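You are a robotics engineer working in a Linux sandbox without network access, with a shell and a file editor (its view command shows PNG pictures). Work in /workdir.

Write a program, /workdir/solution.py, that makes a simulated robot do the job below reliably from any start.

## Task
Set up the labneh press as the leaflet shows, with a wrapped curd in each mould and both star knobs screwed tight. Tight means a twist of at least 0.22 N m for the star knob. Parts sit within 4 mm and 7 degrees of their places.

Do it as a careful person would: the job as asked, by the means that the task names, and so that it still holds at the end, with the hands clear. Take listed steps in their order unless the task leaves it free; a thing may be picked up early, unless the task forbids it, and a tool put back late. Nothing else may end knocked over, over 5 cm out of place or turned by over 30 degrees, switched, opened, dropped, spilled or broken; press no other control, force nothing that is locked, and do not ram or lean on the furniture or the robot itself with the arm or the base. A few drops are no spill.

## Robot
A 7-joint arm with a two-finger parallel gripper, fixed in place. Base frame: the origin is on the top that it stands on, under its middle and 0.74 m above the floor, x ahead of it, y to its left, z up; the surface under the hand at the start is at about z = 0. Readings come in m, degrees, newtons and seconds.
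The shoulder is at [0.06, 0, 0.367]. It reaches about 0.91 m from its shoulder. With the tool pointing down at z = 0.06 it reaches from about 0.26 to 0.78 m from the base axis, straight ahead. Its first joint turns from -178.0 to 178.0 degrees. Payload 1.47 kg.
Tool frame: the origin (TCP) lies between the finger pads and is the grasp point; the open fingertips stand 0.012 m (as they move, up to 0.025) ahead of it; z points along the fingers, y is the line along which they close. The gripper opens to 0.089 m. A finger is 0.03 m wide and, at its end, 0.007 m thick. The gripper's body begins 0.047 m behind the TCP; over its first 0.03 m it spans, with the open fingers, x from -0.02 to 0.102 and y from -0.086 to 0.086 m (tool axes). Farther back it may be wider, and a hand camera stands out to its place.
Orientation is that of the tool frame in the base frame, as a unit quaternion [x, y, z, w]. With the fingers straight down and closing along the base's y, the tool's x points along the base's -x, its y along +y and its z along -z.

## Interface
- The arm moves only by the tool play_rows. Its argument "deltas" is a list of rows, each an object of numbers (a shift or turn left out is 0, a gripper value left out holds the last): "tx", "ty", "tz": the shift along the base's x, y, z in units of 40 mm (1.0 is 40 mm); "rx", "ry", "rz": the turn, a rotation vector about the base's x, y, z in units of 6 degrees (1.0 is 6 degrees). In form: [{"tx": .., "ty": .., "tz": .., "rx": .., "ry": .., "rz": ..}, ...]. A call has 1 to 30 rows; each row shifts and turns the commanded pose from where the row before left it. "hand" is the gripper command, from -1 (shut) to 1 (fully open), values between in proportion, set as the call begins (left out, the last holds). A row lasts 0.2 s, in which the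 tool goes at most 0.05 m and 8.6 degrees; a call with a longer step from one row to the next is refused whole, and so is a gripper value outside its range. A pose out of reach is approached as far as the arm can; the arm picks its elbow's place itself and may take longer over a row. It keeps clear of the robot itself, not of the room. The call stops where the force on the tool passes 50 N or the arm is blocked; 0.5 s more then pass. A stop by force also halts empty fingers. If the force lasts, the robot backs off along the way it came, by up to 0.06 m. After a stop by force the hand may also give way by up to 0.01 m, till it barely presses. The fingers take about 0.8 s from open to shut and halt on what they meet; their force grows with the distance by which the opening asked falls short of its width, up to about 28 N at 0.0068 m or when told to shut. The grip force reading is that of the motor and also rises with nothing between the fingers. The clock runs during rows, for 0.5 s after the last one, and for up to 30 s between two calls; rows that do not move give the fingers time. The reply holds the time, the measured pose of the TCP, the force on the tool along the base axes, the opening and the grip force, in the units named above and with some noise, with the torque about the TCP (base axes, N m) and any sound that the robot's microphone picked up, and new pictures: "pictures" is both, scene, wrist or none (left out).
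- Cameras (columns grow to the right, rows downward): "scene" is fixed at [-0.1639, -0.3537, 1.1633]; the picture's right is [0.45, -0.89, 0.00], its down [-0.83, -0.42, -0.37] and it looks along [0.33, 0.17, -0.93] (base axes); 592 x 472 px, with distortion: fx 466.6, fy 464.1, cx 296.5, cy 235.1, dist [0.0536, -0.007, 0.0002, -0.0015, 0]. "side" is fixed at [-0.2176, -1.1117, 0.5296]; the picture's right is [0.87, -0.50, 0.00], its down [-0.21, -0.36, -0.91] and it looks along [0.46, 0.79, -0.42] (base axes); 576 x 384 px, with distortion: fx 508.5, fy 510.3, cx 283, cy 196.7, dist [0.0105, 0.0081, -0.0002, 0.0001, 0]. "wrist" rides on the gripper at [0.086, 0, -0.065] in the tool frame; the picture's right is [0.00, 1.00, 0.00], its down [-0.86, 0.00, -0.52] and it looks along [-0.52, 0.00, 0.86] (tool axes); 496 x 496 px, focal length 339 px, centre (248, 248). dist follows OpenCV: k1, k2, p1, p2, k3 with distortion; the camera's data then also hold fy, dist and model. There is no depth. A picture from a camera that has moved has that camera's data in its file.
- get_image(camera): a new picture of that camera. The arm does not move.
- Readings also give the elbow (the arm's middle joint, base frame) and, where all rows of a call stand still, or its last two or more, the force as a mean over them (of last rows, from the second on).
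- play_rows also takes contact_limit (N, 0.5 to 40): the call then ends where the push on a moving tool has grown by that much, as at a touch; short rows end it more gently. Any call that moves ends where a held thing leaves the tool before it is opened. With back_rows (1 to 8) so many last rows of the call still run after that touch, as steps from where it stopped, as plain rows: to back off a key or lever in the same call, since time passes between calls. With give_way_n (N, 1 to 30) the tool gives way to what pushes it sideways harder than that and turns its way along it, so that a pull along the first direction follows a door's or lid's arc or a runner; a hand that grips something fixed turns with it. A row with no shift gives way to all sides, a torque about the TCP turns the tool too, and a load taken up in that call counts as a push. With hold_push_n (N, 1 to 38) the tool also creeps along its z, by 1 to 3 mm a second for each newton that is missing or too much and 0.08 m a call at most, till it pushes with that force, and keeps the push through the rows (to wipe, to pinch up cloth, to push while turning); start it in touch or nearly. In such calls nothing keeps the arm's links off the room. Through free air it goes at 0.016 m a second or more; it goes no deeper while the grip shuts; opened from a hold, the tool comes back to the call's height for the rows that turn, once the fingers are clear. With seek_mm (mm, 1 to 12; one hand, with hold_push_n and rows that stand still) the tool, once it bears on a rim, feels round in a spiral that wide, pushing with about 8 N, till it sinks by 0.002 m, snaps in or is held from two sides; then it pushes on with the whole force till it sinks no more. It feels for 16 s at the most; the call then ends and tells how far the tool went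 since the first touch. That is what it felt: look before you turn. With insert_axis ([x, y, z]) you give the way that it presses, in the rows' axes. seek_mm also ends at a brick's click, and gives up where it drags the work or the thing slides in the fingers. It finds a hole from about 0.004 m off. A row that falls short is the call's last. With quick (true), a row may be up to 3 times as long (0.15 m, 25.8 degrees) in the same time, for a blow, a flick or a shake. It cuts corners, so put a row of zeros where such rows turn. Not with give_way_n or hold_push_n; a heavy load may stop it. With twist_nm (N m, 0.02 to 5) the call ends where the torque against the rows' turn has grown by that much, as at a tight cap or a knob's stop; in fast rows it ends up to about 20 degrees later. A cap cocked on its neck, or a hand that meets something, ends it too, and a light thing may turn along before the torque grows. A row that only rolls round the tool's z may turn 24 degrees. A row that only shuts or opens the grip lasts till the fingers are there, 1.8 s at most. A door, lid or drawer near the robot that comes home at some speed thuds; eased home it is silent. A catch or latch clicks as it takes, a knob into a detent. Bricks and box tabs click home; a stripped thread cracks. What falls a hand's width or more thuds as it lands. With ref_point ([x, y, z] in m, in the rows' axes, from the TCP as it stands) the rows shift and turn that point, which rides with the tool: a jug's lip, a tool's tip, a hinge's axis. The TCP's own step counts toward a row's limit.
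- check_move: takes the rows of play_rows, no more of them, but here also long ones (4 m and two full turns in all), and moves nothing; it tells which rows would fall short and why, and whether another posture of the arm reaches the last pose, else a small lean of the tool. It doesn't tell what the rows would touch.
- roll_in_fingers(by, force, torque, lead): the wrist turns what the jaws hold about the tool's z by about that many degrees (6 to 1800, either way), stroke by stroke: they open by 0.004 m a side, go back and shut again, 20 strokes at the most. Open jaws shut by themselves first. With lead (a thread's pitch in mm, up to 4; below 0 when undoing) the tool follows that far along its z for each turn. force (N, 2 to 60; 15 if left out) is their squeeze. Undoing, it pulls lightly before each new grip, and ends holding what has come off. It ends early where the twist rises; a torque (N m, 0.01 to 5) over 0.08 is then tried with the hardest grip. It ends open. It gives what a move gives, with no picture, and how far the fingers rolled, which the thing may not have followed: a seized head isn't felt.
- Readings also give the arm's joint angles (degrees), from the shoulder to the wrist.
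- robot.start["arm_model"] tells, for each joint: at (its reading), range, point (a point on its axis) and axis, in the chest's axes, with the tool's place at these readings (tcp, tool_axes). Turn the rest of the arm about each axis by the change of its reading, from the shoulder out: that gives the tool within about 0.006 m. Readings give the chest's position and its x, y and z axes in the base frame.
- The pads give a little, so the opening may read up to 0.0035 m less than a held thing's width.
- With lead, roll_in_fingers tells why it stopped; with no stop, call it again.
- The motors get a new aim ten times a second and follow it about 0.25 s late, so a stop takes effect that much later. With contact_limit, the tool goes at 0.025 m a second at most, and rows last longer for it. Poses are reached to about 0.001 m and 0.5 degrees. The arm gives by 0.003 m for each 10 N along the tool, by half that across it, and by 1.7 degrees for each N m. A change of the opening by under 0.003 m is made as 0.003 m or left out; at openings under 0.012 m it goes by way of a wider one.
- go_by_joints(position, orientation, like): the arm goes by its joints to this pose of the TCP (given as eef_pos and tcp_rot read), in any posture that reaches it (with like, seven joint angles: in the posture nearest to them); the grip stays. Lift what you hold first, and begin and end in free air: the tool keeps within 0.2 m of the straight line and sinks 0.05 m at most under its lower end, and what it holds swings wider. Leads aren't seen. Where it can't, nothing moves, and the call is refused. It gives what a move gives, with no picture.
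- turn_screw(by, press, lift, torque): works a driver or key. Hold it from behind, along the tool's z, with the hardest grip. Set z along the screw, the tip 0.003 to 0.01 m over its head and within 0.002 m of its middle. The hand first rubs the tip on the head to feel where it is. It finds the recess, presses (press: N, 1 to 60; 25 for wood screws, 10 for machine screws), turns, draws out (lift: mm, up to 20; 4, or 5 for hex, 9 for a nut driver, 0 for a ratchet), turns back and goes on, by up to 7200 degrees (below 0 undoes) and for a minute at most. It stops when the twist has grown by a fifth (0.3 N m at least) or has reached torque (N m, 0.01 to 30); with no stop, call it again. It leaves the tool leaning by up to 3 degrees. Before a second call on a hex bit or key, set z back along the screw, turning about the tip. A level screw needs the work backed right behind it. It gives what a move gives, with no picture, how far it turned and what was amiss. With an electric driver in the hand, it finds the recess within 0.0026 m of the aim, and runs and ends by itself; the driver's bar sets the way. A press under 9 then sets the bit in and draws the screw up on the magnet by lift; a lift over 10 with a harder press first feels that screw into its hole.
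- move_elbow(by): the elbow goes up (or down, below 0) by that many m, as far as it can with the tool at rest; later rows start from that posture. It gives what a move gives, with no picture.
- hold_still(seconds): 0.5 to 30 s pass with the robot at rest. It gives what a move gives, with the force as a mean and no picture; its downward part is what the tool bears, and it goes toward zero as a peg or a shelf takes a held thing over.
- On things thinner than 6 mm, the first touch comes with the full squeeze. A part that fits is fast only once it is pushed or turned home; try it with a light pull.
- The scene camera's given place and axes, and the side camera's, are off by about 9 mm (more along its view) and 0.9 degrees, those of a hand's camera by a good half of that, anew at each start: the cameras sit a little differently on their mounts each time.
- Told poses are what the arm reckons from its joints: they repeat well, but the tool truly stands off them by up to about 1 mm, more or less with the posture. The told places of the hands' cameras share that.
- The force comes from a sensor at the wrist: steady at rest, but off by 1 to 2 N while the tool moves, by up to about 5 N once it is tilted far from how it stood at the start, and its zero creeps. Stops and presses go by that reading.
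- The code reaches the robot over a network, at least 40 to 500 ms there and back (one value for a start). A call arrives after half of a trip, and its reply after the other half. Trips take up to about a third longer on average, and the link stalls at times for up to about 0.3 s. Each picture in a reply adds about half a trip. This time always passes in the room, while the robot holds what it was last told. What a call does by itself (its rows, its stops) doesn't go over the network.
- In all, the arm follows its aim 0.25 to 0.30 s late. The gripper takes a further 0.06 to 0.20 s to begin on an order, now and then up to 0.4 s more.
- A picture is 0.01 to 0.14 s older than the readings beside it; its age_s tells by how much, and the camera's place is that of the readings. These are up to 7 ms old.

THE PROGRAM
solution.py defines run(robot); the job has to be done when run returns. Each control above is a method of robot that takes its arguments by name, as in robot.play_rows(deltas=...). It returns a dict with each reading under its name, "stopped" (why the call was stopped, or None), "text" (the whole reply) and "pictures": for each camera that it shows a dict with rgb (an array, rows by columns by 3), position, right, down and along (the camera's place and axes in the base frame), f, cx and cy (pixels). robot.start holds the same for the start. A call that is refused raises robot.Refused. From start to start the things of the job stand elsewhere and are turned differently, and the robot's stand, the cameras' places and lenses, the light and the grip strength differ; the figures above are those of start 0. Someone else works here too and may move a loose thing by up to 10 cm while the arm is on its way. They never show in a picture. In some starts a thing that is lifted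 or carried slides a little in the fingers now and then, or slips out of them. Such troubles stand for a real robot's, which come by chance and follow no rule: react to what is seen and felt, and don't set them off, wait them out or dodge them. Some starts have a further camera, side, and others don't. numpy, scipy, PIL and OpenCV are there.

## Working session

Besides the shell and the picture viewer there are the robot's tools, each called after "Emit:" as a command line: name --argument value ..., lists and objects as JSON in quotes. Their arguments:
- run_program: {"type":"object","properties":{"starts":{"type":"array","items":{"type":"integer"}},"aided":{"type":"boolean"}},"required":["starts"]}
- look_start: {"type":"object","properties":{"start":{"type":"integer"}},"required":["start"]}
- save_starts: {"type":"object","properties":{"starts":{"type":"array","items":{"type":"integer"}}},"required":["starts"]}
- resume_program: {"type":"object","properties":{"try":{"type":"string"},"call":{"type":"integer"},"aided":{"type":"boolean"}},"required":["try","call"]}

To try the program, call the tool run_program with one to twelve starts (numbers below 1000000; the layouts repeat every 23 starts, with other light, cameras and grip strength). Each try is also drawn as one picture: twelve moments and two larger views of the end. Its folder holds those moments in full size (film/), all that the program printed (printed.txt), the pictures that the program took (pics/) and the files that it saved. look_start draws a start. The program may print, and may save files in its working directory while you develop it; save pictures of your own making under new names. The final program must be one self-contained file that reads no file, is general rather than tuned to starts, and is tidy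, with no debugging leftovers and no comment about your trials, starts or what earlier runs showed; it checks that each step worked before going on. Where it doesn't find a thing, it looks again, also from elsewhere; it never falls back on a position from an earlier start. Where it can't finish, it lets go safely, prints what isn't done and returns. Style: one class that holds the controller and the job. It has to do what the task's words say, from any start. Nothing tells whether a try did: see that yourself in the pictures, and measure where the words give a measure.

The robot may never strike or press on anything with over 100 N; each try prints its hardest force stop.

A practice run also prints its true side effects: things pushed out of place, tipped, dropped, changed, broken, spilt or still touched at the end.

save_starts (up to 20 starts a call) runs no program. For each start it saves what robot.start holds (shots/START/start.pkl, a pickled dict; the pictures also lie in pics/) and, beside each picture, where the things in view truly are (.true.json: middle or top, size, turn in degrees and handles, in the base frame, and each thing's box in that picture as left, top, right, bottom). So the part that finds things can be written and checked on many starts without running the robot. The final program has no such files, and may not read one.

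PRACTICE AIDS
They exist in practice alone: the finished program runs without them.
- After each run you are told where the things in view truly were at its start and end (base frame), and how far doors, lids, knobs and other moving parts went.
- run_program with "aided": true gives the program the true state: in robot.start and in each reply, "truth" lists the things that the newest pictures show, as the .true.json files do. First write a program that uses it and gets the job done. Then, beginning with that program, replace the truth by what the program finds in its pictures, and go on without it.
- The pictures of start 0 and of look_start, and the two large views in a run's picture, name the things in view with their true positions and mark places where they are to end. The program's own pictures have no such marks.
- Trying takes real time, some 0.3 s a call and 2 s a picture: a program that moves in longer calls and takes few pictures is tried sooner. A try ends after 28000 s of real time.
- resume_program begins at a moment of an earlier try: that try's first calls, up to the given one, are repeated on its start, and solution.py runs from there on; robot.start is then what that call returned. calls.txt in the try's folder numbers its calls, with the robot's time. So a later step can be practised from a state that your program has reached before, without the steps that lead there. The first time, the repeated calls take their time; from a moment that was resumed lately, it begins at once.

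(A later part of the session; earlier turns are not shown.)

```bash
cd /workdir && cat p1_geo.py
```

```text
"""Sets up the labneh press in the leaflet's order: tray, moulds, curds, plungers, bar, collars, star knobs.

Things are found in the wrist camera's pictures by colour and measured by fitting their known
outlines to the edges there. Poses are 4 x 4 matrices in the base frame, in metres and degrees;
a thing's own frame has its origin in the middle of its underside.
"""
from contextlib import suppress
from functools import lru_cache
from itertools import cycle, islice, product
from types import SimpleNamespace

import cv2
import numpy as np
from scipy.ndimage import map_coordinates
from scipy.spatial import ConvexHull
from scipy.spatial.transform import Rotation


def frame(place=(0, 0, 0), turn=(0, 0, 0)):
    """The pose with this origin and this rotation vector."""
    pose = np.eye(4)
    pose[:3, :3] = Rotation.from_rotvec(np.array(turn, float), degrees=True).as_matrix()
    pose[:3, 3] = place
    return pose


def shifted(pose, shift):
    return frame(shift) @ pose


def apply(pose, points):
    return np.asarray(points) @ pose[:3, :3].T + pose[:3, 3]


def turn_between(first, second):
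    return Rotation.from_matrix(second[:3, :3] @ first[:3, :3].T).as_rotvec(degrees=True)


def distance(first, second):
    return np.linalg.norm(first[:3, 3] - second[:3, 3])


def yaw_of(pose):
    return np.degrees(np.arctan2(pose[1, 0] - pose[0, 1], pose[0, 0] + pose[1, 1]))


def tilt_of(pose):
    return np.degrees(np.arccos(np.clip(pose[2, 2], -1, 1)))


def wrap(angle, period=360):
    return (angle + period / 2) % period - period / 2


def ring(radius, z, x=0.0, y=0.0, count=40):
    angles = np.arange(count) * 2 * np.pi / count
    return np.c_[x + radius * np.cos(angles), y + radius * np.sin(angles), np.full(count, z)]


def oblong(length, width, z, corner=0.0003):
    points = ring(corner, z, count=16) @ frame(turn=(0, 0, 11.25))[:3, :3].T
    points[:, :2] += np.sign(points[:, :2]) * [length / 2 - corner, width / 2 - corner]
    return points


def block(xs, ys, zs):
    return np.array(list(product(xs, ys, zs)), float)


def solid(*layers):
    """The convex body round these points: its corners and its faces (normal, offset)."""
    corners = np.concatenate(layers)
    faces = ConvexHull(corners).equations
    return SimpleNamespace(corners=corners, faces=faces[np.unique(faces.round(5), axis=0, return_index=True)[1]])


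def rounded(radius, low, high, bevel, x=0.0, y=0.0, count=40):
    """A cylinder with bevelled edges."""
    layers = ((radius - bevel, low), (radius, low + bevel), (radius, high - bevel), (radius - bevel, high))
    return solid(*(ring(r, z, x, y, count) for r, z in layers))


def skin(body, step):
    """Points about a step apart all over a convex body."""
    low, high = body.corners.min(0), body.corners.max(0)
    points = block(*(np.linspace(a, b, int((b - a) / step) + 2) for a, b in zip(low, high)))
    for _ in range(3):
        beyond = points @ body.faces[:, :3].T + body.faces[:, 3]
        depth = beyond.max(1)
        points = points - body.faces[beyond.argmax(1), :3] * np.maximum(depth, 0)[:, None]
    return points[depth > -0.5 * step]


def shape(colours, solids, rims=(), period=None, hollow=False, reversible=False):
    """A kind of thing.

    Rims are sharp edges on its top or underside; period is the turn that leaves it the same; a
    reversible one may stand on either end.
    """
    corners = np.concatenate([body.corners for body in solids])
    radius = np.hypot(*corners[:, :2].T).max()
    return SimpleNamespace(colours=colours, solids=solids, rims=rims, period=period, hollow=hollow, corners=corners,
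                           reversible=reversible, height=corners[:, 2].max(), radius=radius, long=radius > 0.05,
                           skin=np.concatenate([skin(body, 0.008 + np.ptp(corners) / 50) for body in solids]))


HIDDEN, WOOD, DARK, LIGHT, TAN, RED = range(6)

SLAB_TOP = 0.024
ROD_X, ROD_TOP = 0.1, 0.145
SEAT_X, TRAY_WALL_Y, FLOOR = 0.038, 0.0415, 0.004
BAR_Z, COLLAR_Z, KNOB_Z, KNOB_ON_Z = 0.106, 0.124, 0.134, 0.142

SHAPES = {
    "base": shape((LIGHT,), [
        solid(oblong(0.247, 0.127, 0, 0.002), oblong(0.25, 0.13, 0.0015, 0.003),
              oblong(0.25, 0.13, SLAB_TOP - 0.0015, 0.003), oblong(0.247, 0.127, SLAB_TOP, 0.002)),
        *(rounded(0.004, SLAB_TOP, ROD_TOP, 0.001, x, count=16) for x in (-ROD_X, ROD_X))], period=180),
    "tray": shape((LIGHT, DARK), [solid(oblong(0.156, 0.081, 0, 0.008), oblong(0.16, 0.085, 0.003, 0.01),
                                        oblong(0.16, 0.085, 0.02, 0.01))],
                  [oblong(0.1568, 0.0818, 0.0206, 0.0085),
                   *(ring(radius, 0.01, x) for radius in (0.0308, 0.034) for x in (-SEAT_X, SEAT_X))],
                  period=180, hollow=True),
    "mould": shape((LIGHT, DARK), [rounded(0.029, 0, 0.056, 0.0002)], [ring(0.027, 0.056)], hollow=True),
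    "curd": shape((LIGHT,), [rounded(0.0242, 0, 0.04, 0.0025)], reversible=True),
    "plunger": shape((TAN,), [rounded(0.025, 0, 0.008, 0.0007), rounded(0.01, 0.0075, 0.034, 0.0006, count=24)]),
    "bar": shape((TAN,), [solid(block((-0.12, 0.12), (-0.015, 0.015), (0, 0.018)))],
                 [ring(0.0047, 0.018, x, count=20) for x in (-ROD_X, ROD_X)], period=180, reversible=True),
    "collar": shape((RED,), [rounded(0.011, 0, 0.01, 0.0003)], [ring(0.0045, 0.01, count=24)], reversible=True),
    "knob": shape((DARK,), [rounded(0.0162, 0.008, 0.022, 0.0002), rounded(0.0105, 0, 0.0085, 0.0002, count=24),
                            *(rounded(0.0055, 0.0095, 0.021, 0.0008, x, y, 16) for x, y, _ in ring(0.014, 0, count=6))],
                  [ring(radius, z, count=24) for radius, z in ((0.0064, 0.022), (0.0041, 0.022), (0.0045, 0))],
                  period=60),
    "slate": shape((DARK,), [solid(oblong(0.15, 0.085, 0, 0.002), oblong(0.15, 0.085, 0.008, 0.002))], period=180),
    "leaflet": shape((LIGHT, DARK), [solid(block((-0.21, 0.21), (-0.0965, 0.0965), (0,)),
                                           block((-0.21, 0.21), (0.05,), (0.265,)))], period=360),
}
COUNTS = dict(base=1, leaflet=1, tray=1, bar=1, slate=1, mould=2, curd=2, plunger=2, collar=2, knob=2)

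STAND = [solid(block((-0.13, 0.14), (-0.125, 0.225), (0.068, 0.1))), rounded(0.105, 0, 0.07, 0.001, count=16),
         rounded(0.06, 0.1, 0.43, 0.001, 0.06, count=16)]
CAMERA = frame((0.086, 0, -0.0645), (0, -31.1, 0)) @ frame(turn=(0, 0, 90))
DOWN = frame(turn=(180, 0, 0))
OPEN = 0.089


def tip_lead(gap):
    """How far the fingertips, which swing on links, stand ahead of the TCP at this opening."""
    return np.sqrt(0.055 ** 2 - (gap / 2 - 0.009) ** 2) - 0.0295


@lru_cache(maxsize=None)
def hand_model(gap_mm):
    """The fingers as bodies, and points all over the hand with the room each needs, in the tool frame."""
    half, tip = gap_mm / 2000, tip_lead(gap_mm / 1000)
    width = (-0.015, 0.015)
    pieces = [block(width, (half, half + 0.0072), (tip - 0.018, tip)),
              block(width, (half, half + 0.011), (tip - 0.04, tip - 0.018)),
              np.r_[block((-0.017, 0.017), (half, half + 0.016), (tip - 0.04, tip - 0.052)),
                    block((-0.018, 0.018), (half / 2, 0.06 + 0.58 * half), (-0.06, -0.1))]]
    fingers = [solid(piece * [1, side, 1]) for piece in pieces for side in (1, -1)]
    parts = [(skin(finger, 0.007), 0.0) for finger in fingers]
    parts += [(skin(solid(block((-0.02, 0.102), (-0.024, 0.024), (-0.047, -0.095))), 0.011), 0.004),
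              (skin(rounded(0.043, -0.29, -0.077, 0.001, count=12), 0.016), 0.008)]
    return SimpleNamespace(fingers=fingers, points=np.concatenate([points for points, _ in parts]),
                           room=np.concatenate([np.full(len(points), room) for points, room in parts]))


SHOULDER = np.array([0.06, 0, 0.367])
ROOM = 0.015
SHORT = "the arm fell short"


def from_polar(key):
    """The tool's pose for: radius and bearing from the first joint, height, spin, sideways and inward lean."""
    radius, bearing, z, spin, side, inward = key
    return (frame((SHOULDER[0], 0, 0), (0, 0, bearing)) @ frame((radius, 0, z), (side, inward, 0))
            @ frame(turn=(0, 0, spin)) @ DOWN)


def to_polar(pose):
    x, y, z = pose[:3, 3]
    bearing = np.degrees(np.arctan2(y, x - SHOULDER[0]))
    local = frame(turn=(0, 0, -bearing)) @ pose @ DOWN
    hinge = np.cross((0, 0, 1), local[:3, 2])
    lean = hinge * tilt_of(local) / (np.linalg.norm(hinge) + 1e-12)
    return np.array([np.hypot(x - SHOULDER[0], y), bearing, z, yaw_of(frame(turn=-lean) @ local), *lean[:2]])


def line(start, end, step, turn_step=6.0):
    """Poses along the straight way from one pose to another, without the first."""
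    turn = turn_between(start, end)
    count = int(max(distance(start, end) / step, np.linalg.norm(turn) / turn_step)) + 1
    return [frame(start[:3, 3] + (end - start)[:3, 3] * share, turn * share) @ shifted(start, -start[:3, 3])
            for share in np.arange(1, count + 1) / count]


def arc(first, second, step=0.035, turn_step=7.0):
    """Poses along the way round the first joint from one polar key to another, without the first."""
    change = second - first
    length = np.linalg.norm([change[0], change[2], np.radians(change[1]) * max(first[0], second[0])])
    turn = max(abs(change[1] + change[3]), abs(change[1]), abs(change[3])) + np.hypot(*change[4:])
    count = int(max(length / step, turn / turn_step)) + 1
    return [from_polar(first + change * share) for share in np.arange(1, count + 1) / count]


def wrist_of(tool):
    """Where the sixth joint lies, offset from the tool's axis toward the shoulder."""
    place = apply(tool, (0, 0, -0.247))
    inward = SHOULDER - place
    inward -= tool[:3, 2] * (inward @ tool[:3, 2])
    return place + 0.076 * inward / np.linalg.norm(inward)


def handling(width, tip, yaws, rise, play, spot=(0, 0), drop=0.0, spare=0.02, slant=7, waist=None):
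    """How a kind of part is handled.

    It is taken where it is width wide, by fingers that come with room to spare, at one of these yaws,
    with their tips this high on it and at this spot from its middle. It clears its seat when it is
    rise above it, counts as seated within play and slant of it, and is let go drop above it. When
    it has fallen over it is taken by its waist, given as a height and a width.
    """
    return SimpleNamespace(width=width, tip=tip, yaws=yaws, rise=rise, play=play, spot=spot, drop=drop,
                           spare=spare, slant=slant, waist=waist)


ALL_ROUND = range(0, 360, 15)
PARTS = {
    "tray": handling(0.003, 0.0105, (0, 180), 0.012, 0.0025, spot=(0, TRAY_WALL_Y), spare=0.013, slant=2),
    "mould": handling(0.058, 0.03, ALL_ROUND, 0.018, 0.0035, waist=(0.028, 0.058)),
    "curd": handling(0.0485, 0.024, ALL_ROUND, 0.052, 0.004, drop=0.033, slant=25, waist=(0.02, 0.0485)),
    "plunger": handling(0.02, 0.016, ALL_ROUND, 0.012, 0.004, waist=(0.004, 0.05)),
    "bar": handling(0.03, 0.003, (0, 180), ROD_TOP - BAR_Z, 0.004, spot=(0.02, 0), waist=(0.009, 0.018)),
    "collar": handling(0.022, 0.002, ALL_ROUND, ROD_TOP - COLLAR_Z, 0.003, waist=(0.005, 0.022)),
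    "knob": handling(0.0355, 0.006, range(0, 360, 60), ROD_TOP - KNOB_ON_Z, 0.0015, waist=(0.015, 0.037)),
}
LEAN_RANGE = (-35, 70)
LEANS = (-35, -20, 0, 20, 36, 55)
ROLLS = (0, 60, 120)
SPOT_RADII = (0.35, 0.4, 0.45, 0.5, 0.55, 0.6)
CURD_GRIP = 1.8
PITCH = 0.00125
TWIST = 0.34

SURVEY = ([(0.485, bearing, 0.4, 0, 0, -36) for bearing in (80, 35, -10, -55, -100)]
          + [(0.33, bearing, 0.33, 0, 0, -10) for bearing in (-90, -35, 10, 60)])
SWING = 70
ELBOW_UP = (0, -38, 0, 158, 0, 60, 0)
WRIST_OVER = (90, -32, -70, 136, 145, -62, -137)
FLIP_OVER = (15, -30, -15, 145, 105, 25, -95)
FLIP_BACK = (15, -30, -15, 145, 75, -25, -65)


def new_thing(kind, pose):
    return SimpleNamespace(kind=kind, form=SHAPES[kind], pose=pose, quality=1.0, placed=False, unsure=False,
                           troubles=0, cramped=0, seat=None, seems=np.eye(4), clarity=0.0)


class Trouble(Exception):
    """A step did not go as it should, and is worth another try."""


class Failure(Exception):
    """The job cannot be finished."""


class LabnehPress:
    """The controller and the job."""

    def __init__(self, robot):
        self.robot = robot
        self.arm = SimpleNamespace(**{name: np.array(value) for name, value in robot.start["arm_model"].items()})
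        self.mount = CAMERA.copy()
        self.wood_tone = self.usual_wood = np.array([0.27, 0.24, 4.5])
        self.things, self.room, self.held = [], [], None
        self.read(robot.start)
```

```bash
cd /workdir && cat p3_move.py
```

```text
    # ------------------------------------------------------------------ moving

    def read(self, reply):
        self.reply, self.gap, self.joints = reply, reply["finger_gap"], np.array(reply["joint angles"])
        self.tool = frame(reply["eef_pos"], Rotation.from_quat(reply["tcp_rot"]).as_rotvec(degrees=True))
        return reply

    def play(self, rows, **options):
        try:
            reply = self.read(self.robot.play_rows(deltas=rows, **options))
        except self.robot.Refused as refusal:
            raise Trouble(f"a move was refused: {refusal}") from None
        if self.held and "left the tool" in (reply["stopped"] or ""):
            raise Trouble(f"the {self.held.kind} has slipped from the fingers")
        return reply

    @staticmethod
    def row(shift, turn):
        units = np.r_[np.divide(shift, 0.04), np.divide(turn, 6)]
        return dict(zip(("tx", "ty", "tz", "rx", "ry", "rz"), units.tolist()))

    def rows(self, poses):
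        """The rows that lead from where the tool is through these poses."""
        return [self.row((after - before)[:3, 3], turn_between(before, after))
                for before, after in zip([self.tool, *poses], poses)]

    def follow(self, poses, **options):
        """Goes through the poses and comes to rest. Returns why it was stopped, if it was."""
        for first in range(0, len(poses), 25):
            leg = line(self.tool, poses[first], 0.048, 8.3) + poses[first + 1:first + 25]
            stopped = self.play(self.rows(leg) + [{}] * 3, **options)["stopped"]
            if stopped or distance(self.tool, leg[-1]) > 0.02 or np.linalg.norm(turn_between(self.tool, leg[-1])) > 8:
                return stopped or SHORT
        return None

    def move(self, pose, step=0.02, **options):
        return self.follow(line(self.tool, pose, step), **options)

    def aim(self, pose):
        """Goes to a pose more exactly than one move does."""
        for _ in range(3):
            stopped = self.move(pose)
            if stopped:
                raise Trouble(f"the arm was stopped: {stopped}")
            if np.hypot(*(self.tool - pose)[:2, 3]) < 0.0004:
                break

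    def set_gap(self, gap):
        self.play([{}], hand=float(np.clip(2 * gap / OPEN - 1, -1, 1)))

    def look(self):
        reply = self.play([{}], pictures="wrist")
        return self.digest(reply["pictures"]["wrist"], self.tool[:3, 3], self.gap)

    def clearance(self, tool, gap, load=None, skip=None):
        """The least room between the room's things and the hand at this pose, with its load."""
        hand = hand_model(round(gap * 1000))
        points, needs = [[wrist_of(tool)], apply(tool, hand.points)], [[0.065], hand.room]
        if load:
            points.append(apply(tool @ load.in_hand, load.form.skin))
            needs.append(np.zeros(len(points[-1])))
        points, needs = np.concatenate(points), np.concatenate(needs)
        bodies = [(thing.pose, body) for thing in self.things if thing is not self.held and thing is not skip
                  for body in thing.form.solids] + [(np.eye(4), body) for body in STAND + self.room]
        least = 0.05
        for pose, body in bodies:
            corners = apply(pose, body.corners)
            near = np.maximum(corners.min(0) - points, points - corners.max(0)).max(1) - needs < least
            near[0] &= body is not STAND[-1]  # the arm itself keeps its wrist off its column
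            if near.any():
                beyond = (points[near] - pose[:3, 3]) @ pose[:3, :3] @ body.faces[:, :3].T + body.faces[:, 3]
                least = min(least, (beyond.max(1) - needs[near]).min())
        return least

    @staticmethod
    def lowest(tool, gap, load=None):
        """The height of the lowest point of the hand and its load."""
        hand = hand_model(round(gap * 1000))
        low = (apply(tool, hand.points)[:, 2] - hand.room).min()
        return min(low, apply(tool @ load.in_hand, load.form.corners)[:, 2].min()) if load else low

    def room_at(self, tool):
        """The least room round the hand, as it is now and with what it holds, at this pose."""
        return min(self.clearance(tool, self.gap, self.held), self.lowest(tool, self.gap, self.held))

    def draw_clear(self):
        """Raises the hand till it and its load are clear of everything."""
        poses = [shifted(self.tool, (0, 0, rise)) for rise in np.arange(0.02, 0.11, 0.02)]
        self.move(next((pose for pose in poses if self.room_at(pose) > ROOM), poses[-1]), 0.005, contact_limit=12)

    def route(self, goal, nearest):
        """The lowest clear way to a pose that goes round the first joint no nearer than this, or None."""
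        start, end = to_polar(self.tool), to_polar(goal)
        if not self.wrist_side():
            start[3] = wrap(start[3] + self.joints[6]) - self.joints[6]
        ways = [[start, end]] if distance(self.tool, goal) < 0.06 else []
        for floor in np.arange(0.07, 0.33, 0.035):
            tops = [key + np.eye(6)[2] * max(0.0, floor - self.lowest(from_polar(key), self.gap, self.held))
                    for key in (start, end)]
            inner = [np.r_[np.clip(top[0], nearest, 0.62), top[1:]] for top in tops]
            ways += [[start, *inner, end], [start, tops[0], *inner, tops[1], end]]
        for keys in ways:
            poses = [pose for first, second in zip(keys, keys[1:]) if abs(second - first).max() > 1e-6
                     for pose in arc(first, second)] or [goal]
            steps = (pose for before, after in zip([self.tool, *poses], poses) for pose in line(before, after, 0.02))
            if all(self.room_at(pose) > min(ROOM, 0.12 * distance(pose, self.tool), 0.12 * distance(pose, goal))
                   for pose in steps):
                return poses
        return None

    def reaches(self, poses, further=()):
        """Whether the arm can follow a way and then go straight on through some more poses."""
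        poses = poses[::-(len(poses) // (30 - len(further)) + 1)][::-1] + list(further)
        try:
            return "would fall short" not in self.robot.check_move(deltas=self.rows(poses))
        except self.robot.Refused:
            return False

    def travel(self, goal, further=()):
        """Goes to a pose if there is a clear way and the further poses can be reached from it."""
        close_in = min(to_polar(pose)[0] for pose in (self.tool, goal)) < 0.3
        ways = (self.route(goal, nearest) for nearest in ((0.24, 0.33) if close_in else (0.24,)))
        poses = next((way for way in ways if way and self.reaches(way, further)), None)
        if not poses:
            return False
        behind = [self.tool, *poses]
        stopped = self.follow(poses)
        if stopped == SHORT:
            reached = np.argmin([distance(pose, self.tool) for pose in behind])
            self.follow(behind[reached::-1][:5])
        elif stopped:
            raise Trouble(f"the arm was stopped on its way: {stopped}")
        return not stopped

    def tool_at(self, joints):
        """The tool's pose at these joint angles."""
        arm, pose = self.arm, frame(SHOULDER * [0, 0, 1])
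        for point, axis, change in zip(arm.point, arm.axis, joints - arm.at):
            pose = pose @ frame(point, axis * change) @ frame(-point)
        return pose @ frame(arm.tcp, Rotation.from_matrix(arm.tool_axes.T).as_rotvec(degrees=True))

    def wrist_side(self):
        """0 in the usual posture; 1 or -1 with the wrist turned over, which reaches nearer to the robot."""
        return np.sign(self.joints[4]) * (self.joints[5] < 0 and abs(self.joints[4]) > 90)

    def contorted(self):
        """Whether the elbow or the wrist has swung far out of the arm's plane."""
        return max(abs(self.joints[[2, 4]])) > 50

    def steer(self, joints):
        """Leads the arm by rows toward these joint angles, till its wrist has them."""
        for _ in range(8):
            change = joints - self.joints
            if abs(change[4:6]).max() < 10:
                return
            change *= min(1, 30 / abs(change).max())
            mend = self.tool @ np.linalg.inv(self.tool_at(self.joints))
            poses = [mend @ self.tool_at(self.joints + change * share) for share in np.arange(1, 9) / 8]
            if min(map(self.room_at, poses)) < ROOM or self.follow(poses):
                raise Trouble("the wrist has no room to turn over")

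    def flip_wrist(self, side, gate, end):
        """Takes the sixth joint through zero, on the way by a gate to an end posture."""
        mirror, swing = np.resize((side, 1), 7), np.eye(7)[0] * to_polar(self.tool)[1]
        self.steer(gate * mirror + swing)
        self.steer(np.r_[self.joints[:5], np.sign(end[5]) * 35, self.joints[6]])
        self.steer(end * mirror + swing)

    def raise_elbow(self):
        """Brings the arm into its plane, in steps small enough to foresee its way; stretched, it passes higher."""
        joints = ELBOW_UP + np.eye(7)[0] * to_polar(self.tool)[1]
        shares = np.linspace(0, 1, 4 * int(abs(joints - self.joints).max() / 50) + 5)[1:, None]
        for stretch in (0, 15, 30, 45):
            way = self.joints + (joints - self.joints) * shares - np.eye(7)[3] * stretch * np.sin(np.pi * shares)
            tools = [self.tool_at(angles) for angles in way]
            if min(map(self.room_at, tools)) > 2 * ROOM:
                break
        else:
            return
        for angles, tool in zip(way[3::4], tools[3::4]):
            turn = Rotation.from_matrix(tool[:3, :3]).as_quat()
            with suppress(self.robot.Refused):
                self.read(self.robot.go_by_joints(position=tool[:3, 3].tolist(), orientation=turn.tolist(),
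                                                  like=angles.tolist()))
        self.play([{}] * 2)

    def take_posture(self, side, bearing):
        """Puts the wrist to this side, high over the table. A long swing begins with the elbow up."""
        if not self.wrist_side() and abs(bearing - to_polar(self.tool)[1]) > SWING:
            self.take_posture(0, to_polar(self.tool)[1])
        if self.room_at(self.tool) < ROOM / 3:
            self.draw_clear()
        key = to_polar(self.tool)
        gates = ((0.27, bearing, 0.27, 0, 0, 0), (0.27, key[1], 0.27, 0, 0, 0),
                 (np.clip(key[0], 0.24, 0.5), key[1], 0.27, *key[3:]))
        if not any(self.travel(from_polar(gate)) for gate in gates) and self.tool[2, 3] < 0.25:
            self.move(shifted(self.tool, (0, 0, 0.27 - self.tool[2, 3])), 0.005, contact_limit=12)
            if self.tool[2, 3] < 0.23:
                return
        if self.wrist_side() not in (0, side):
            self.flip_wrist(self.wrist_side(), FLIP_BACK, ELBOW_UP)
        if not self.wrist_side():
            self.raise_elbow()
            if side:
                self.flip_wrist(side, FLIP_OVER, WRIST_OVER)

    def postures_for(self, pose):
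        """The wrist's sides with which to try for a pose, the best first; None is the arm as it stands."""
        radius, bearing, z = to_polar(pose)[:3]
        over = [1, -1] if bearing < 0 else [-1, 1]
        if radius < 0.205 and z > 0.14:
            return [None, *over, 0] if self.wrist_side() else [*over, 0]
        sides = [0, *over] if radius < 0.3 else [0]
        easy = self.held or not self.contorted() and abs(bearing - to_polar(self.tool)[1]) < SWING
        return [None, *sides] if easy or distance(self.tool, pose) < 0.06 else sides

    def travel_to_one(self, options, what, skip=0):
        """Goes to the first option that can be reached, in another posture if need be, and returns it.

        An option has a pose and further poses that have to be reachable from there. So many of
        the postures are skipped at first. A shoulder that has swung near its limits is brought back.
        """
        sides = self.postures_for(options[0].pose) if options else []
        for side in islice(cycle(sides), skip, skip + len(sides)):
            if side is not None:
                self.take_posture(side, to_polar(options[0].pose)[1])
            option = next((option for option in options if self.travel(option.pose, option.further)), None)
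            if option and (side is not None or self.wrist_side() or (abs(self.joints[:2]) < (155, 110)).all()):
                return option
        raise Trouble(f"{what} is out of reach")

    @staticmethod
    def best(options, count):
        return sorted(options, key=lambda option: option.cost)[:count]

    @staticmethod
    def strain(tool):
        """How awkward a pose is for the arm. Only a hand that points toward the robot can lean far."""
        key = to_polar(tool)
        lean = np.hypot(*key[4:])
        if np.linalg.norm(wrist_of(tool) - SHOULDER) > 0.645 or abs(key[3]) > 160 or lean > max(46, 1.25 * key[5]):
            return np.inf
        return abs(key[3]) / 90 + lean / 10

    def eye_pose(self, target, reach, spin, inward=0.0):
        """The tool's pose from which the camera looks at a point from this far."""
        pose = from_polar((0, to_polar(frame(target))[1], 0, spin, 0, inward))
        return shifted(pose, target - apply(pose @ self.mount, (0, 0, reach)))
```

```bash
cd /workdir && sed -n 1,330p p4_job.py
```

```text
    # ------------------------------------------------------------------ looking round

    def scan(self, poses, count=None):
        """Pictures from those of these poses that can be reached."""
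        return list(islice((self.look() for pose in poses if self.travel(pose)), count))

    def overview(self, turn):
        """Pictures of the whole table, from stands that are swung round by this much."""
        return self.scan(from_polar(np.add(key, (0, turn, 0, 0, 0, 0))) for key in SURVEY)

    def look_round(self, point, reach):
        """Up to three pictures of a point from different sides."""
        if self.contorted() and not self.held:
            self.take_posture(0, to_polar(frame(point))[1])
        stands = ((0, -30), (-70, 0), (70, 0), (0, 10), (-50, -30), (50, -30), (-40, 20), (40, 20), (0, -50))
        return self.scan((self.eye_pose(point, reach, spin, inward) for spin, inward in stands), 3)

    def survey(self):
        """Looks over the table, calibrates the camera on the press base and finds the things."""
        self.travel(from_polar((0.38, to_polar(self.tool)[1], 0.36, 0, 0, 0)))
        views = []
        for turn in (0, 20, -20):
            views += self.overview(turn)
            self.learn_wood(views)
            self.find_table(views)
            for kind in ("leaflet", "base"):
                self.take_stock([kind], views, slack=0.016)
            if len(self.things) == 2:
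                break
        else:
            raise Failure("the press base or the leaflet is not to be seen")
        self.base = self.all_of("base")[0]
        self.find_walls()
        close = self.calibrate(views)
        for thing in self.things:
            thing.pose = self.measure(thing, close if thing is self.base else views)[0]
        self.take_stock(COUNTS, views + close)

    def find_walls(self):
        """Keeps the hand from the wall behind the leaflet and from what stands beside the table."""
        middle, size, yaw = cv2.minAreaRect(self.table)
        for quarter in range(4):
            side = frame((*middle, 0), (0, 0, yaw + 90 * quarter))
            wall = side[:2, 0] @ self.all_of("leaflet")[0].pose[:2, 1] > 0.7
            edge = size[quarter % 2] / 2 + (0 if wall else 0.05)
            self.room.append(solid(apply(side, block((edge, edge + 1), (-2, 2), (-0.1, 2 if wall else 0.15)))))

    def calibrate(self, views):
        """Fits the camera's place on the hand to pictures of the press base from all round."""
        base, level = self.base, (0.005, 0.005, 0, 0, 0, 3)
        stands = ((0, -30), (-55, 0), (-125, -8), (-90, -20), (0, 0), (55, 0), (125, -8), (90, -20),
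                  (100, 25), (50, 20), (0, 20), (-50, 20), (-100, 25), (-130, 35), (130, 35))
        middle = apply(base.pose, (0, 0, SLAB_TOP))
        poses = [self.eye_pose(middle, 0.33, *stand) for stand in stands]
        close = self.scan((pose for pose in poses if to_polar(pose)[0] > 0.24), 8)
        base.pose = self.fit(base, base.pose, views + close, level, reaches=(12, 9, 6, 4), calibrate=True)[0]
        base.pose, support = self.fit(base, base.pose, close, level, calibrate=True)
        log("calibrated", len(close), round(support, 2))
        if len(close) < 3 or support < 0.4:
            raise Failure("the camera could not be calibrated on the press base")
        return close

    def study(self, thing):
        """Measures a thing that may lean on another or have fallen over. Returns whether it is there."""
        views = self.look_round(apply(thing.pose, (0, 0, thing.form.height / 2)), 0.26)
        for other in self.neighbours(thing, thing.pose) if thing.troubles else ():
            if other.kind in PARTS and not other.placed:  # it may have been knocked aside
                pose, quality = self.measure(other, views, 0.024)
                other.pose = pose if quality > 0.45 else other.pose
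        believed, results = thing.pose, [self.measure_askew(thing, views)]
        if 0.08 < results[0][1] < 0.45:
            thing.pose = results[0][0]
            results.append(self.measure_askew(thing, views))
        pose, thing.quality = max(results, key=lambda result: result[1])
        self.note("study", thing, pose, views, thing.quality)
        thing.pose, thing.unsure = (pose, False) if thing.quality > 0.3 else (believed, thing.unsure)
        return thing.quality > 0.3

    def candidates(self, kind, lost):
        """Things that may be a missing one: round where it was lost, all over the table, or on top of others."""
        if lost:
            if lost.pose[2, 3] > 0.02:
                yield new_thing(kind, lost.pose)
            place = lost.pose[:3, 3] * [1, 1, 0]
            yield from self.detect([kind], self.look_round(place, 0.36), middle=place, span=0.25)[:3]
        yield from self.detect([kind], self.overview(0))[:3]
        if lost:
            hosts = [other for other in self.things if not other.placed and other.kind != "leaflet"]
            for host in sorted(hosts, key=lambda other: distance(other.pose, lost.pose) - 2 * other.form.radius)[:4]:
                yield self.detect_on(host, lost, self.look_round(apply(host.pose, (0, 0, 0.03)), 0.33))
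        for turn in (20, -20):
            yield from self.detect([kind], self.overview(turn))[:3]

    def search(self, kind, lost=None):
        """Finds a missing thing and adds it to the known ones."""
        self.set_gap(OPEN)
        found = []
        for thing in self.candidates(kind, lost):
            self.note("candidate", thing, q=thing.quality)
            thing.troubles = 1
            if thing.quality > 0.04 and self.study(thing):
                found.append(thing)
                if thing.quality > (0.55 if apply(thing.pose, thing.form.corners)[:, 2].min() > 0.015 else 0.4):
                    break
        if not found:
            raise Failure(f"a {kind} is not to be seen")
        self.things.append(max(found, key=lambda thing: thing.quality))
        return self.things[-1]

    def find_press(self):
        """Measures the press base anew, and shifts all that is on it along. Returns whether it was seen."""
        before = self.base.pose
        views = self.look_round(apply(before, (0, 0, SLAB_TOP)), 0.38)
        parts = [(thing, np.linalg.inv(before) @ thing.pose) for thing in self.things if thing.placed]
        measured = []
        for pose in [before, *self.blobs("base", views, before[:3, 3], 0.3)[:2]]:
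            self.base.pose = pose @ frame(turn=(0, 0, 180 * (pose[:3, 0] @ before[:3, 0] < 0)))
            measured.append(self.measure(self.base, views, 0.016))
        pose, quality = max(measured, key=lambda result: result[1])
        self.note("press", self.base, pose, views, quality)
        self.base.pose = pose if quality > 0.25 else before
        for thing, on_base in parts:
            thing.pose = self.base.pose @ on_base
        return quality > 0.25

    # ------------------------------------------------------------------ picking up

    @staticmethod
    def grasps(kind, lean, cant=0):
        """The tool's poses that hold a part, in its frame, leaning about the line of closing and canted across it."""
        part = PARTS[kind]
        heel = 0.011 * np.clip(lean / 24, -1, 1)
        tip = part.tip + np.sin(np.radians(np.abs([lean, cant]))) @ (0.015 - abs(heel), part.width / 2 + 0.01)
        return [frame(turn=(0, 0, yaw)) @ frame((part.spot[0], y, tip)) @ DOWN @ frame(turn=(cant, lean, 0))
                @ frame((heel, 0, -tip_lead(part.width)))
                for yaw, y in product(part.yaws, {part.spot[1], -part.spot[1]})]

    def waist_grasps(self, thing):
        """The tool's poses that hold a fallen part by its waist, with the fingertips off the table, in its frame."""
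        height, width = PARTS[thing.kind].waist
        reach = frame((0, 0, 0.007 - tip_lead(width)))
        if thing.kind == "bar":
            on_edge = frame((0, 0, height), (-90 * np.sign(thing.pose[2, 1]), 0, 0)) @ frame((0, 0, 0.006))
            return [on_edge @ frame(turn=(0, 0, yaw)) @ DOWN @ reach for yaw in (0, 180)]
        upturned, grasps = tilt_of(thing.pose) > 165, []
        x, y = thing.pose[:2, 0 if upturned else 2]
        waist = frame(apply(thing.pose, (0, 0, height)), (0, 0, np.degrees(np.arctan2(y, x))))
        for roll, yaw, lean in product(ROLLS if upturned else (0, 22, -22), (0, 180), LEANS):
            rolled = thing.pose @ frame(turn=(0, 0, roll)) @ np.linalg.inv(thing.pose)
            tool = rolled @ waist @ frame(turn=(0, 0, yaw)) @ DOWN @ frame(turn=(0, lean, 0)) @ reach
            tool = tool @ frame((np.sign(lean) * np.clip(0.002 - self.lowest(tool, width), 0, 0.011), 0, 0))
            lift = np.clip(0.002 - self.lowest(tool, width), 0, 0.005)
            grasps.append(np.linalg.inv(thing.pose) @ shifted(tool, (0, 0, lift)))
        return grasps

    @staticmethod
    def rough_grasps(thing):
        """The tool's poses that come straight down round a small part however it lies, in its frame, and their width."""
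        corners, width = apply(thing.pose, thing.form.corners), 2 * thing.form.radius
        low, middle = corners.min(0), (corners.min(0) + corners.max(0)) / 2
        return [np.linalg.inv(thing.pose) @ frame((*middle[:2], z), (0, 0, yaw)) @ DOWN @ frame((x, 0, -tip_lead(width)))
                for z, yaw, x in product((0.7 * low[2] + 0.3 * middle[2], middle[2]), ALL_ROUND, (-0.008, 0, 0.008))], width

    @staticmethod
    def righting(thing, in_hand):
        """The tool's turn from straight down that sets a held part most nearly upright, and the tilt then left."""
        if abs(in_hand[1, 2]) > 0.5:  # a bar that is held on edge only has to topple
            return (45 * (thing.kind == "bar"), 0, 0), 45
        lean = np.degrees(np.arctan2(in_hand[0, 2], -in_hand[2, 2]))
        lean = wrap(lean - np.mean(LEAN_RANGE), 180 if thing.form.reversible else 360) + np.mean(LEAN_RANGE)
        left = abs(lean - np.clip(lean, *LEAN_RANGE))
        return (0, np.clip(lean, *LEAN_RANGE) * (left < 100), 0), left

    def grasp_options(self, thing, grasps, width, rough=False):
        """The best of these grasps that have room."""
        options, back = [], frame((0, 0, -0.06))
        for grasp in grasps:
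            tool = thing.pose @ grasp
            if self.strain(tool) < np.inf and self.lowest(tool, width) > 0.001:
                gap = width + PARTS[thing.kind].spare
                room = min(self.clearance(pose, gap, skip=thing) for pose in (tool, tool @ back))
                left = 2000 * tool[2, 3] if rough else self.righting(thing, np.linalg.inv(grasp))[1]
                if room > 0.0015:
                    options.append(SimpleNamespace(cost=self.strain(tool) - 100 * min(room, 0.02) + left / 5, grasp=grasp,
                                                   pose=tool @ back, further=[tool], width=width, rough=rough))
        return self.best(options, 5)

    def approach(self, thing):
        """Brings the open hand over a part and measures it from there. Returns the chosen option.

        A part that lies too near to others for a proper grasp gets a rough one, to be moved into the open.
        """
        part = PARTS[thing.kind]
        for _ in range(4):
            options = []
            if tilt_of(thing.pose) < 50:
                for lean in (0, 12, -12, 24, -24, 36, -36):
                    options += self.grasp_options(thing, self.grasps(thing.kind, lean), part.width)
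                for cant in (12, -12, 20, -20) if thing.kind == "bar" else ():
                    options += self.grasp_options(thing, self.grasps("bar", 0, cant), part.width)
            if tilt_of(thing.pose) > (40 if thing.kind == "bar" else 20) and part.waist:
                options += self.grasp_options(thing, self.waist_grasps(thing), part.waist[1])
            if not options and not thing.form.long:
                options = self.grasp_options(thing, *self.rough_grasps(thing), rough=True)
            option = self.travel_to_one(options, f"the {thing.kind}")
            self.set_gap(option.width + part.spare)
            before, view = thing.pose, self.look()
            pose, quality = self.measure(thing, [view], 0.012)
            self.note("hover", thing, pose, [view], quality)
            if quality < (0.1 if thing.troubles else 0.25):
                raise Trouble(f"the {thing.kind} is not where it was")
            thing.pose = pose = pose if quality > 0.25 else before
            if distance(before, pose) < 0.008 and np.linalg.norm(turn_between(before, pose)) < 12:
                break
        return option

    def pick(self, thing):
        """Takes a part and lifts it. Returns whether it is held straight."""
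        if thing.unsure or any(self.overlaps(thing, slate, 0.01) for slate in self.all_of("slate")):
            self.study(thing)
        if thing.unsure:
            raise Trouble(f"the {thing.kind} has not stayed where it was put")
        option = self.approach(thing)
        grasp, width, tool = option.grasp, option.width, thing.pose @ option.grasp
        self.move(tool @ frame((0, 0, -0.055)))
        stopped = self.move(tool, 0.005, contact_limit=6)
        if distance(self.tool, tool) > (0.003 if stopped else 0.007):
            raise Trouble(f"the fingers do not get down to the {thing.kind}")
        thing.in_hand = np.linalg.inv(grasp)
        thing.in_hand[[0, 2], 3] = (np.linalg.inv(self.tool) @ thing.pose)[[0, 2], 3]
        self.grip(thing, width)
        view, straight = self.look(), tilt_of(grasp @ DOWN) < 1 and tilt_of(thing.pose) < 4 and not option.rough
        if straight and thing.kind in ("tray", "mould", "bar"):
            self.trim_camera(view)
        seen, thing.clarity = self.see_held(view, thing.in_hand)
        self.note("held", thing, view.tool @ seen, [view], thing.clarity)
        log("   bias", ((seen - thing.in_hand)[:3, 3] * 1000).round(2), turn_between(thing.in_hand, seen).round(2))
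        if not self.gripping() or not (option.rough or thing.clarity > 0.2 and -0.012 < self.gap - width < 0.005):
            self.let_go()
            raise Trouble(f"the {thing.kind} is not in the fingers")
        thing.seems = np.linalg.inv(thing.in_hand) @ seen
        gripped, way = self.tool, -self.tool[:3, 2] if thing.pose[2, 3] < 0.02 else np.eye(3)[2]
        if self.move(shifted(gripped, 0.045 * way), 0.005, contact_limit=min(8 + abs(self.reply["force"][2]), 30)):
            self.move(gripped, 0.005, contact_limit=12)
            self.let_go()
            raise Trouble(f"the {thing.kind} does not come up freely")
        return straight

    def grip(self, thing, width):
        """Shuts the fingers on a part; on a curd in small steps, and only till they hold it."""
        if thing.kind == "curd":
            for gap in np.arange(width + 0.003, width - 0.011, -0.0032):
                self.set_gap(gap)
                if self.reply["grip_force"] > CURD_GRIP and self.play([{}])["grip_force"] > CURD_GRIP:
                    break
            corners, across, squeeze = thing.form.corners, thing.in_hand[1, :3], 1 - (gap + 0.0015) / width
            thing.form = shape((LIGHT,), [solid(corners - squeeze * np.outer(corners @ across, across))])
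        else:
            self.set_gap(0)
        if thing.kind == "bar":  # canted fingers turn it square to their pads
            cant = wrap(np.degrees(np.arctan2(*thing.in_hand[[2, 1], 1])), 90)
            middle = apply(thing.in_hand, (0, 0, thing.form.height / 2))
            thing.in_hand = self.nudged(thing.in_hand, middle, np.eye(3), np.array([0, 0, 0, -cant, 0, 0]))
        self.held = thing

    def gripping(self):
        """Whether the fingers' opening and force tell that they hold something; a doubtful reading is taken again."""
        least = 0.6 if self.held.kind == "curd" else 5
        readings = (self.play([{}]) if again else self.reply for again in (False, True))
        return any(reading["finger_gap"] > 0.0004 and reading["grip_force"] > least for reading in readings)

    def loose_gap(self):
        """An opening a little wider than the held part."""
        return max(self.gap, PARTS[self.held.kind].width) + 0.012

    def let_go(self):
        gap, thing, self.held = self.loose_gap(), self.held, None
        thing.form = SHAPES[thing.kind]
        self.set_gap(gap)

    def trim_camera(self, view):
        """Corrects the camera's place by the held part: the fingers centre a round one and square a long one."""
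        thing, turn = self.held, 2 * bool(self.held.form.period)
        seen, support = self.see_held(view, thing.in_hand, (0.003, 0.003, 0.003, 0, turn, turn), (9, 6, 3, 2))
        log("   centre", round((seen - thing.in_hand)[1, 3] * 1000, 2), turn_between(thing.in_hand, seen).round(2), round(support, 2))
        if support > 0.5 and turn:
            self.mount = frame(turn=turn_between(seen, thing.in_hand) * [0, 0, 1]) @ self.mount
        elif support > 0.5:
            self.mount[1, 3] -= (seen - thing.in_hand)[1, 3]

    def see_held(self, view, in_hand, spread=(0.003, 0.0007, 0.003, 3, 4, 0.5), reaches=(4, 3, 2, 2)):
        """Where the held part shows in the tool frame, if it is near this pose, and how clearly."""
        spread = np.multiply(spread, (1, 1, 1, self.held.kind == "tray", 1, 1))  # pinched by one wall, it may droop
        pose, support = self.fit(self.held, view.tool @ in_hand, [view], spread, view.tool[:3, :3], (), reaches)
        return np.linalg.inv(view.tool) @ pose, support

    def check_hold(self, view):
        """Follows a slide of the held part in the fingers. Returns whether it was a large one."""
        thing, steps = self.held, np.linspace(-0.014, 0.014, 29)
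        before = thing.in_hand @ thing.seems
        unmoved = self.see_held(view, before, np.zeros(6))[1]
        seen, support = self.see_held(view, before)
        swept = self.sweep(thing, view.tool @ before, [view], (steps, [0], steps, [0], np.arange(-15, 16, 3), [0]),
                           view.tool[:3, :3])[0]
        other, other_support = self.see_held(view, np.linalg.inv(view.tool) @ swept)
        log("   supports", round(unmoved, 2), round(support, 2), round(other_support, 2))
        colour, other_colour = (self.colour_match(thing, view.tool @ pose, [view])[0] for pose in (seen, other))
        if other_support > support + 0.15 and other_colour > colour - 0.05:
            seen, support = self.see_held(view, other)
        self.note("held", thing, view.tool @ seen @ np.linalg.inv(thing.seems), [view], support)
        log("   slide", ((seen - before)[:3, 3] * 1000).round(2), turn_between(before, seen).round(2))
        if not self.gripping() or support < min(0.3, 0.6 * thing.clarity):
            raise Trouble(f"the {thing.kind} has shifted or slipped from the fingers")
        if support < unmoved + 0.12:
            return False
        thing.in_hand = seen @ np.linalg.inv(thing.seems)
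        return distance(before, seen) > 0.003 or np.linalg.norm(turn_between(before, seen)) > 3

    # ------------------------------------------------------------------ putting down

    def places(self, goals, rise, load=None):
        """The best of these poses for the held part that have room, as options to travel to."""
        options = []
        for goal in goals:
            tool = goal @ np.linalg.inv(self.held.in_hand)
            if self.strain(tool) < np.inf and self.lowest(tool, self.gap) > 0.0005:
                room = min(self.clearance(shifted(tool, (0, 0, z)), gap, load)
                           for z, gap in product((0, rise), (self.gap, self.loose_gap())))
                if room > 0:
                    options.append(SimpleNamespace(cost=self.strain(tool) - 100 * min(room, 0.03), goal=goal,
```

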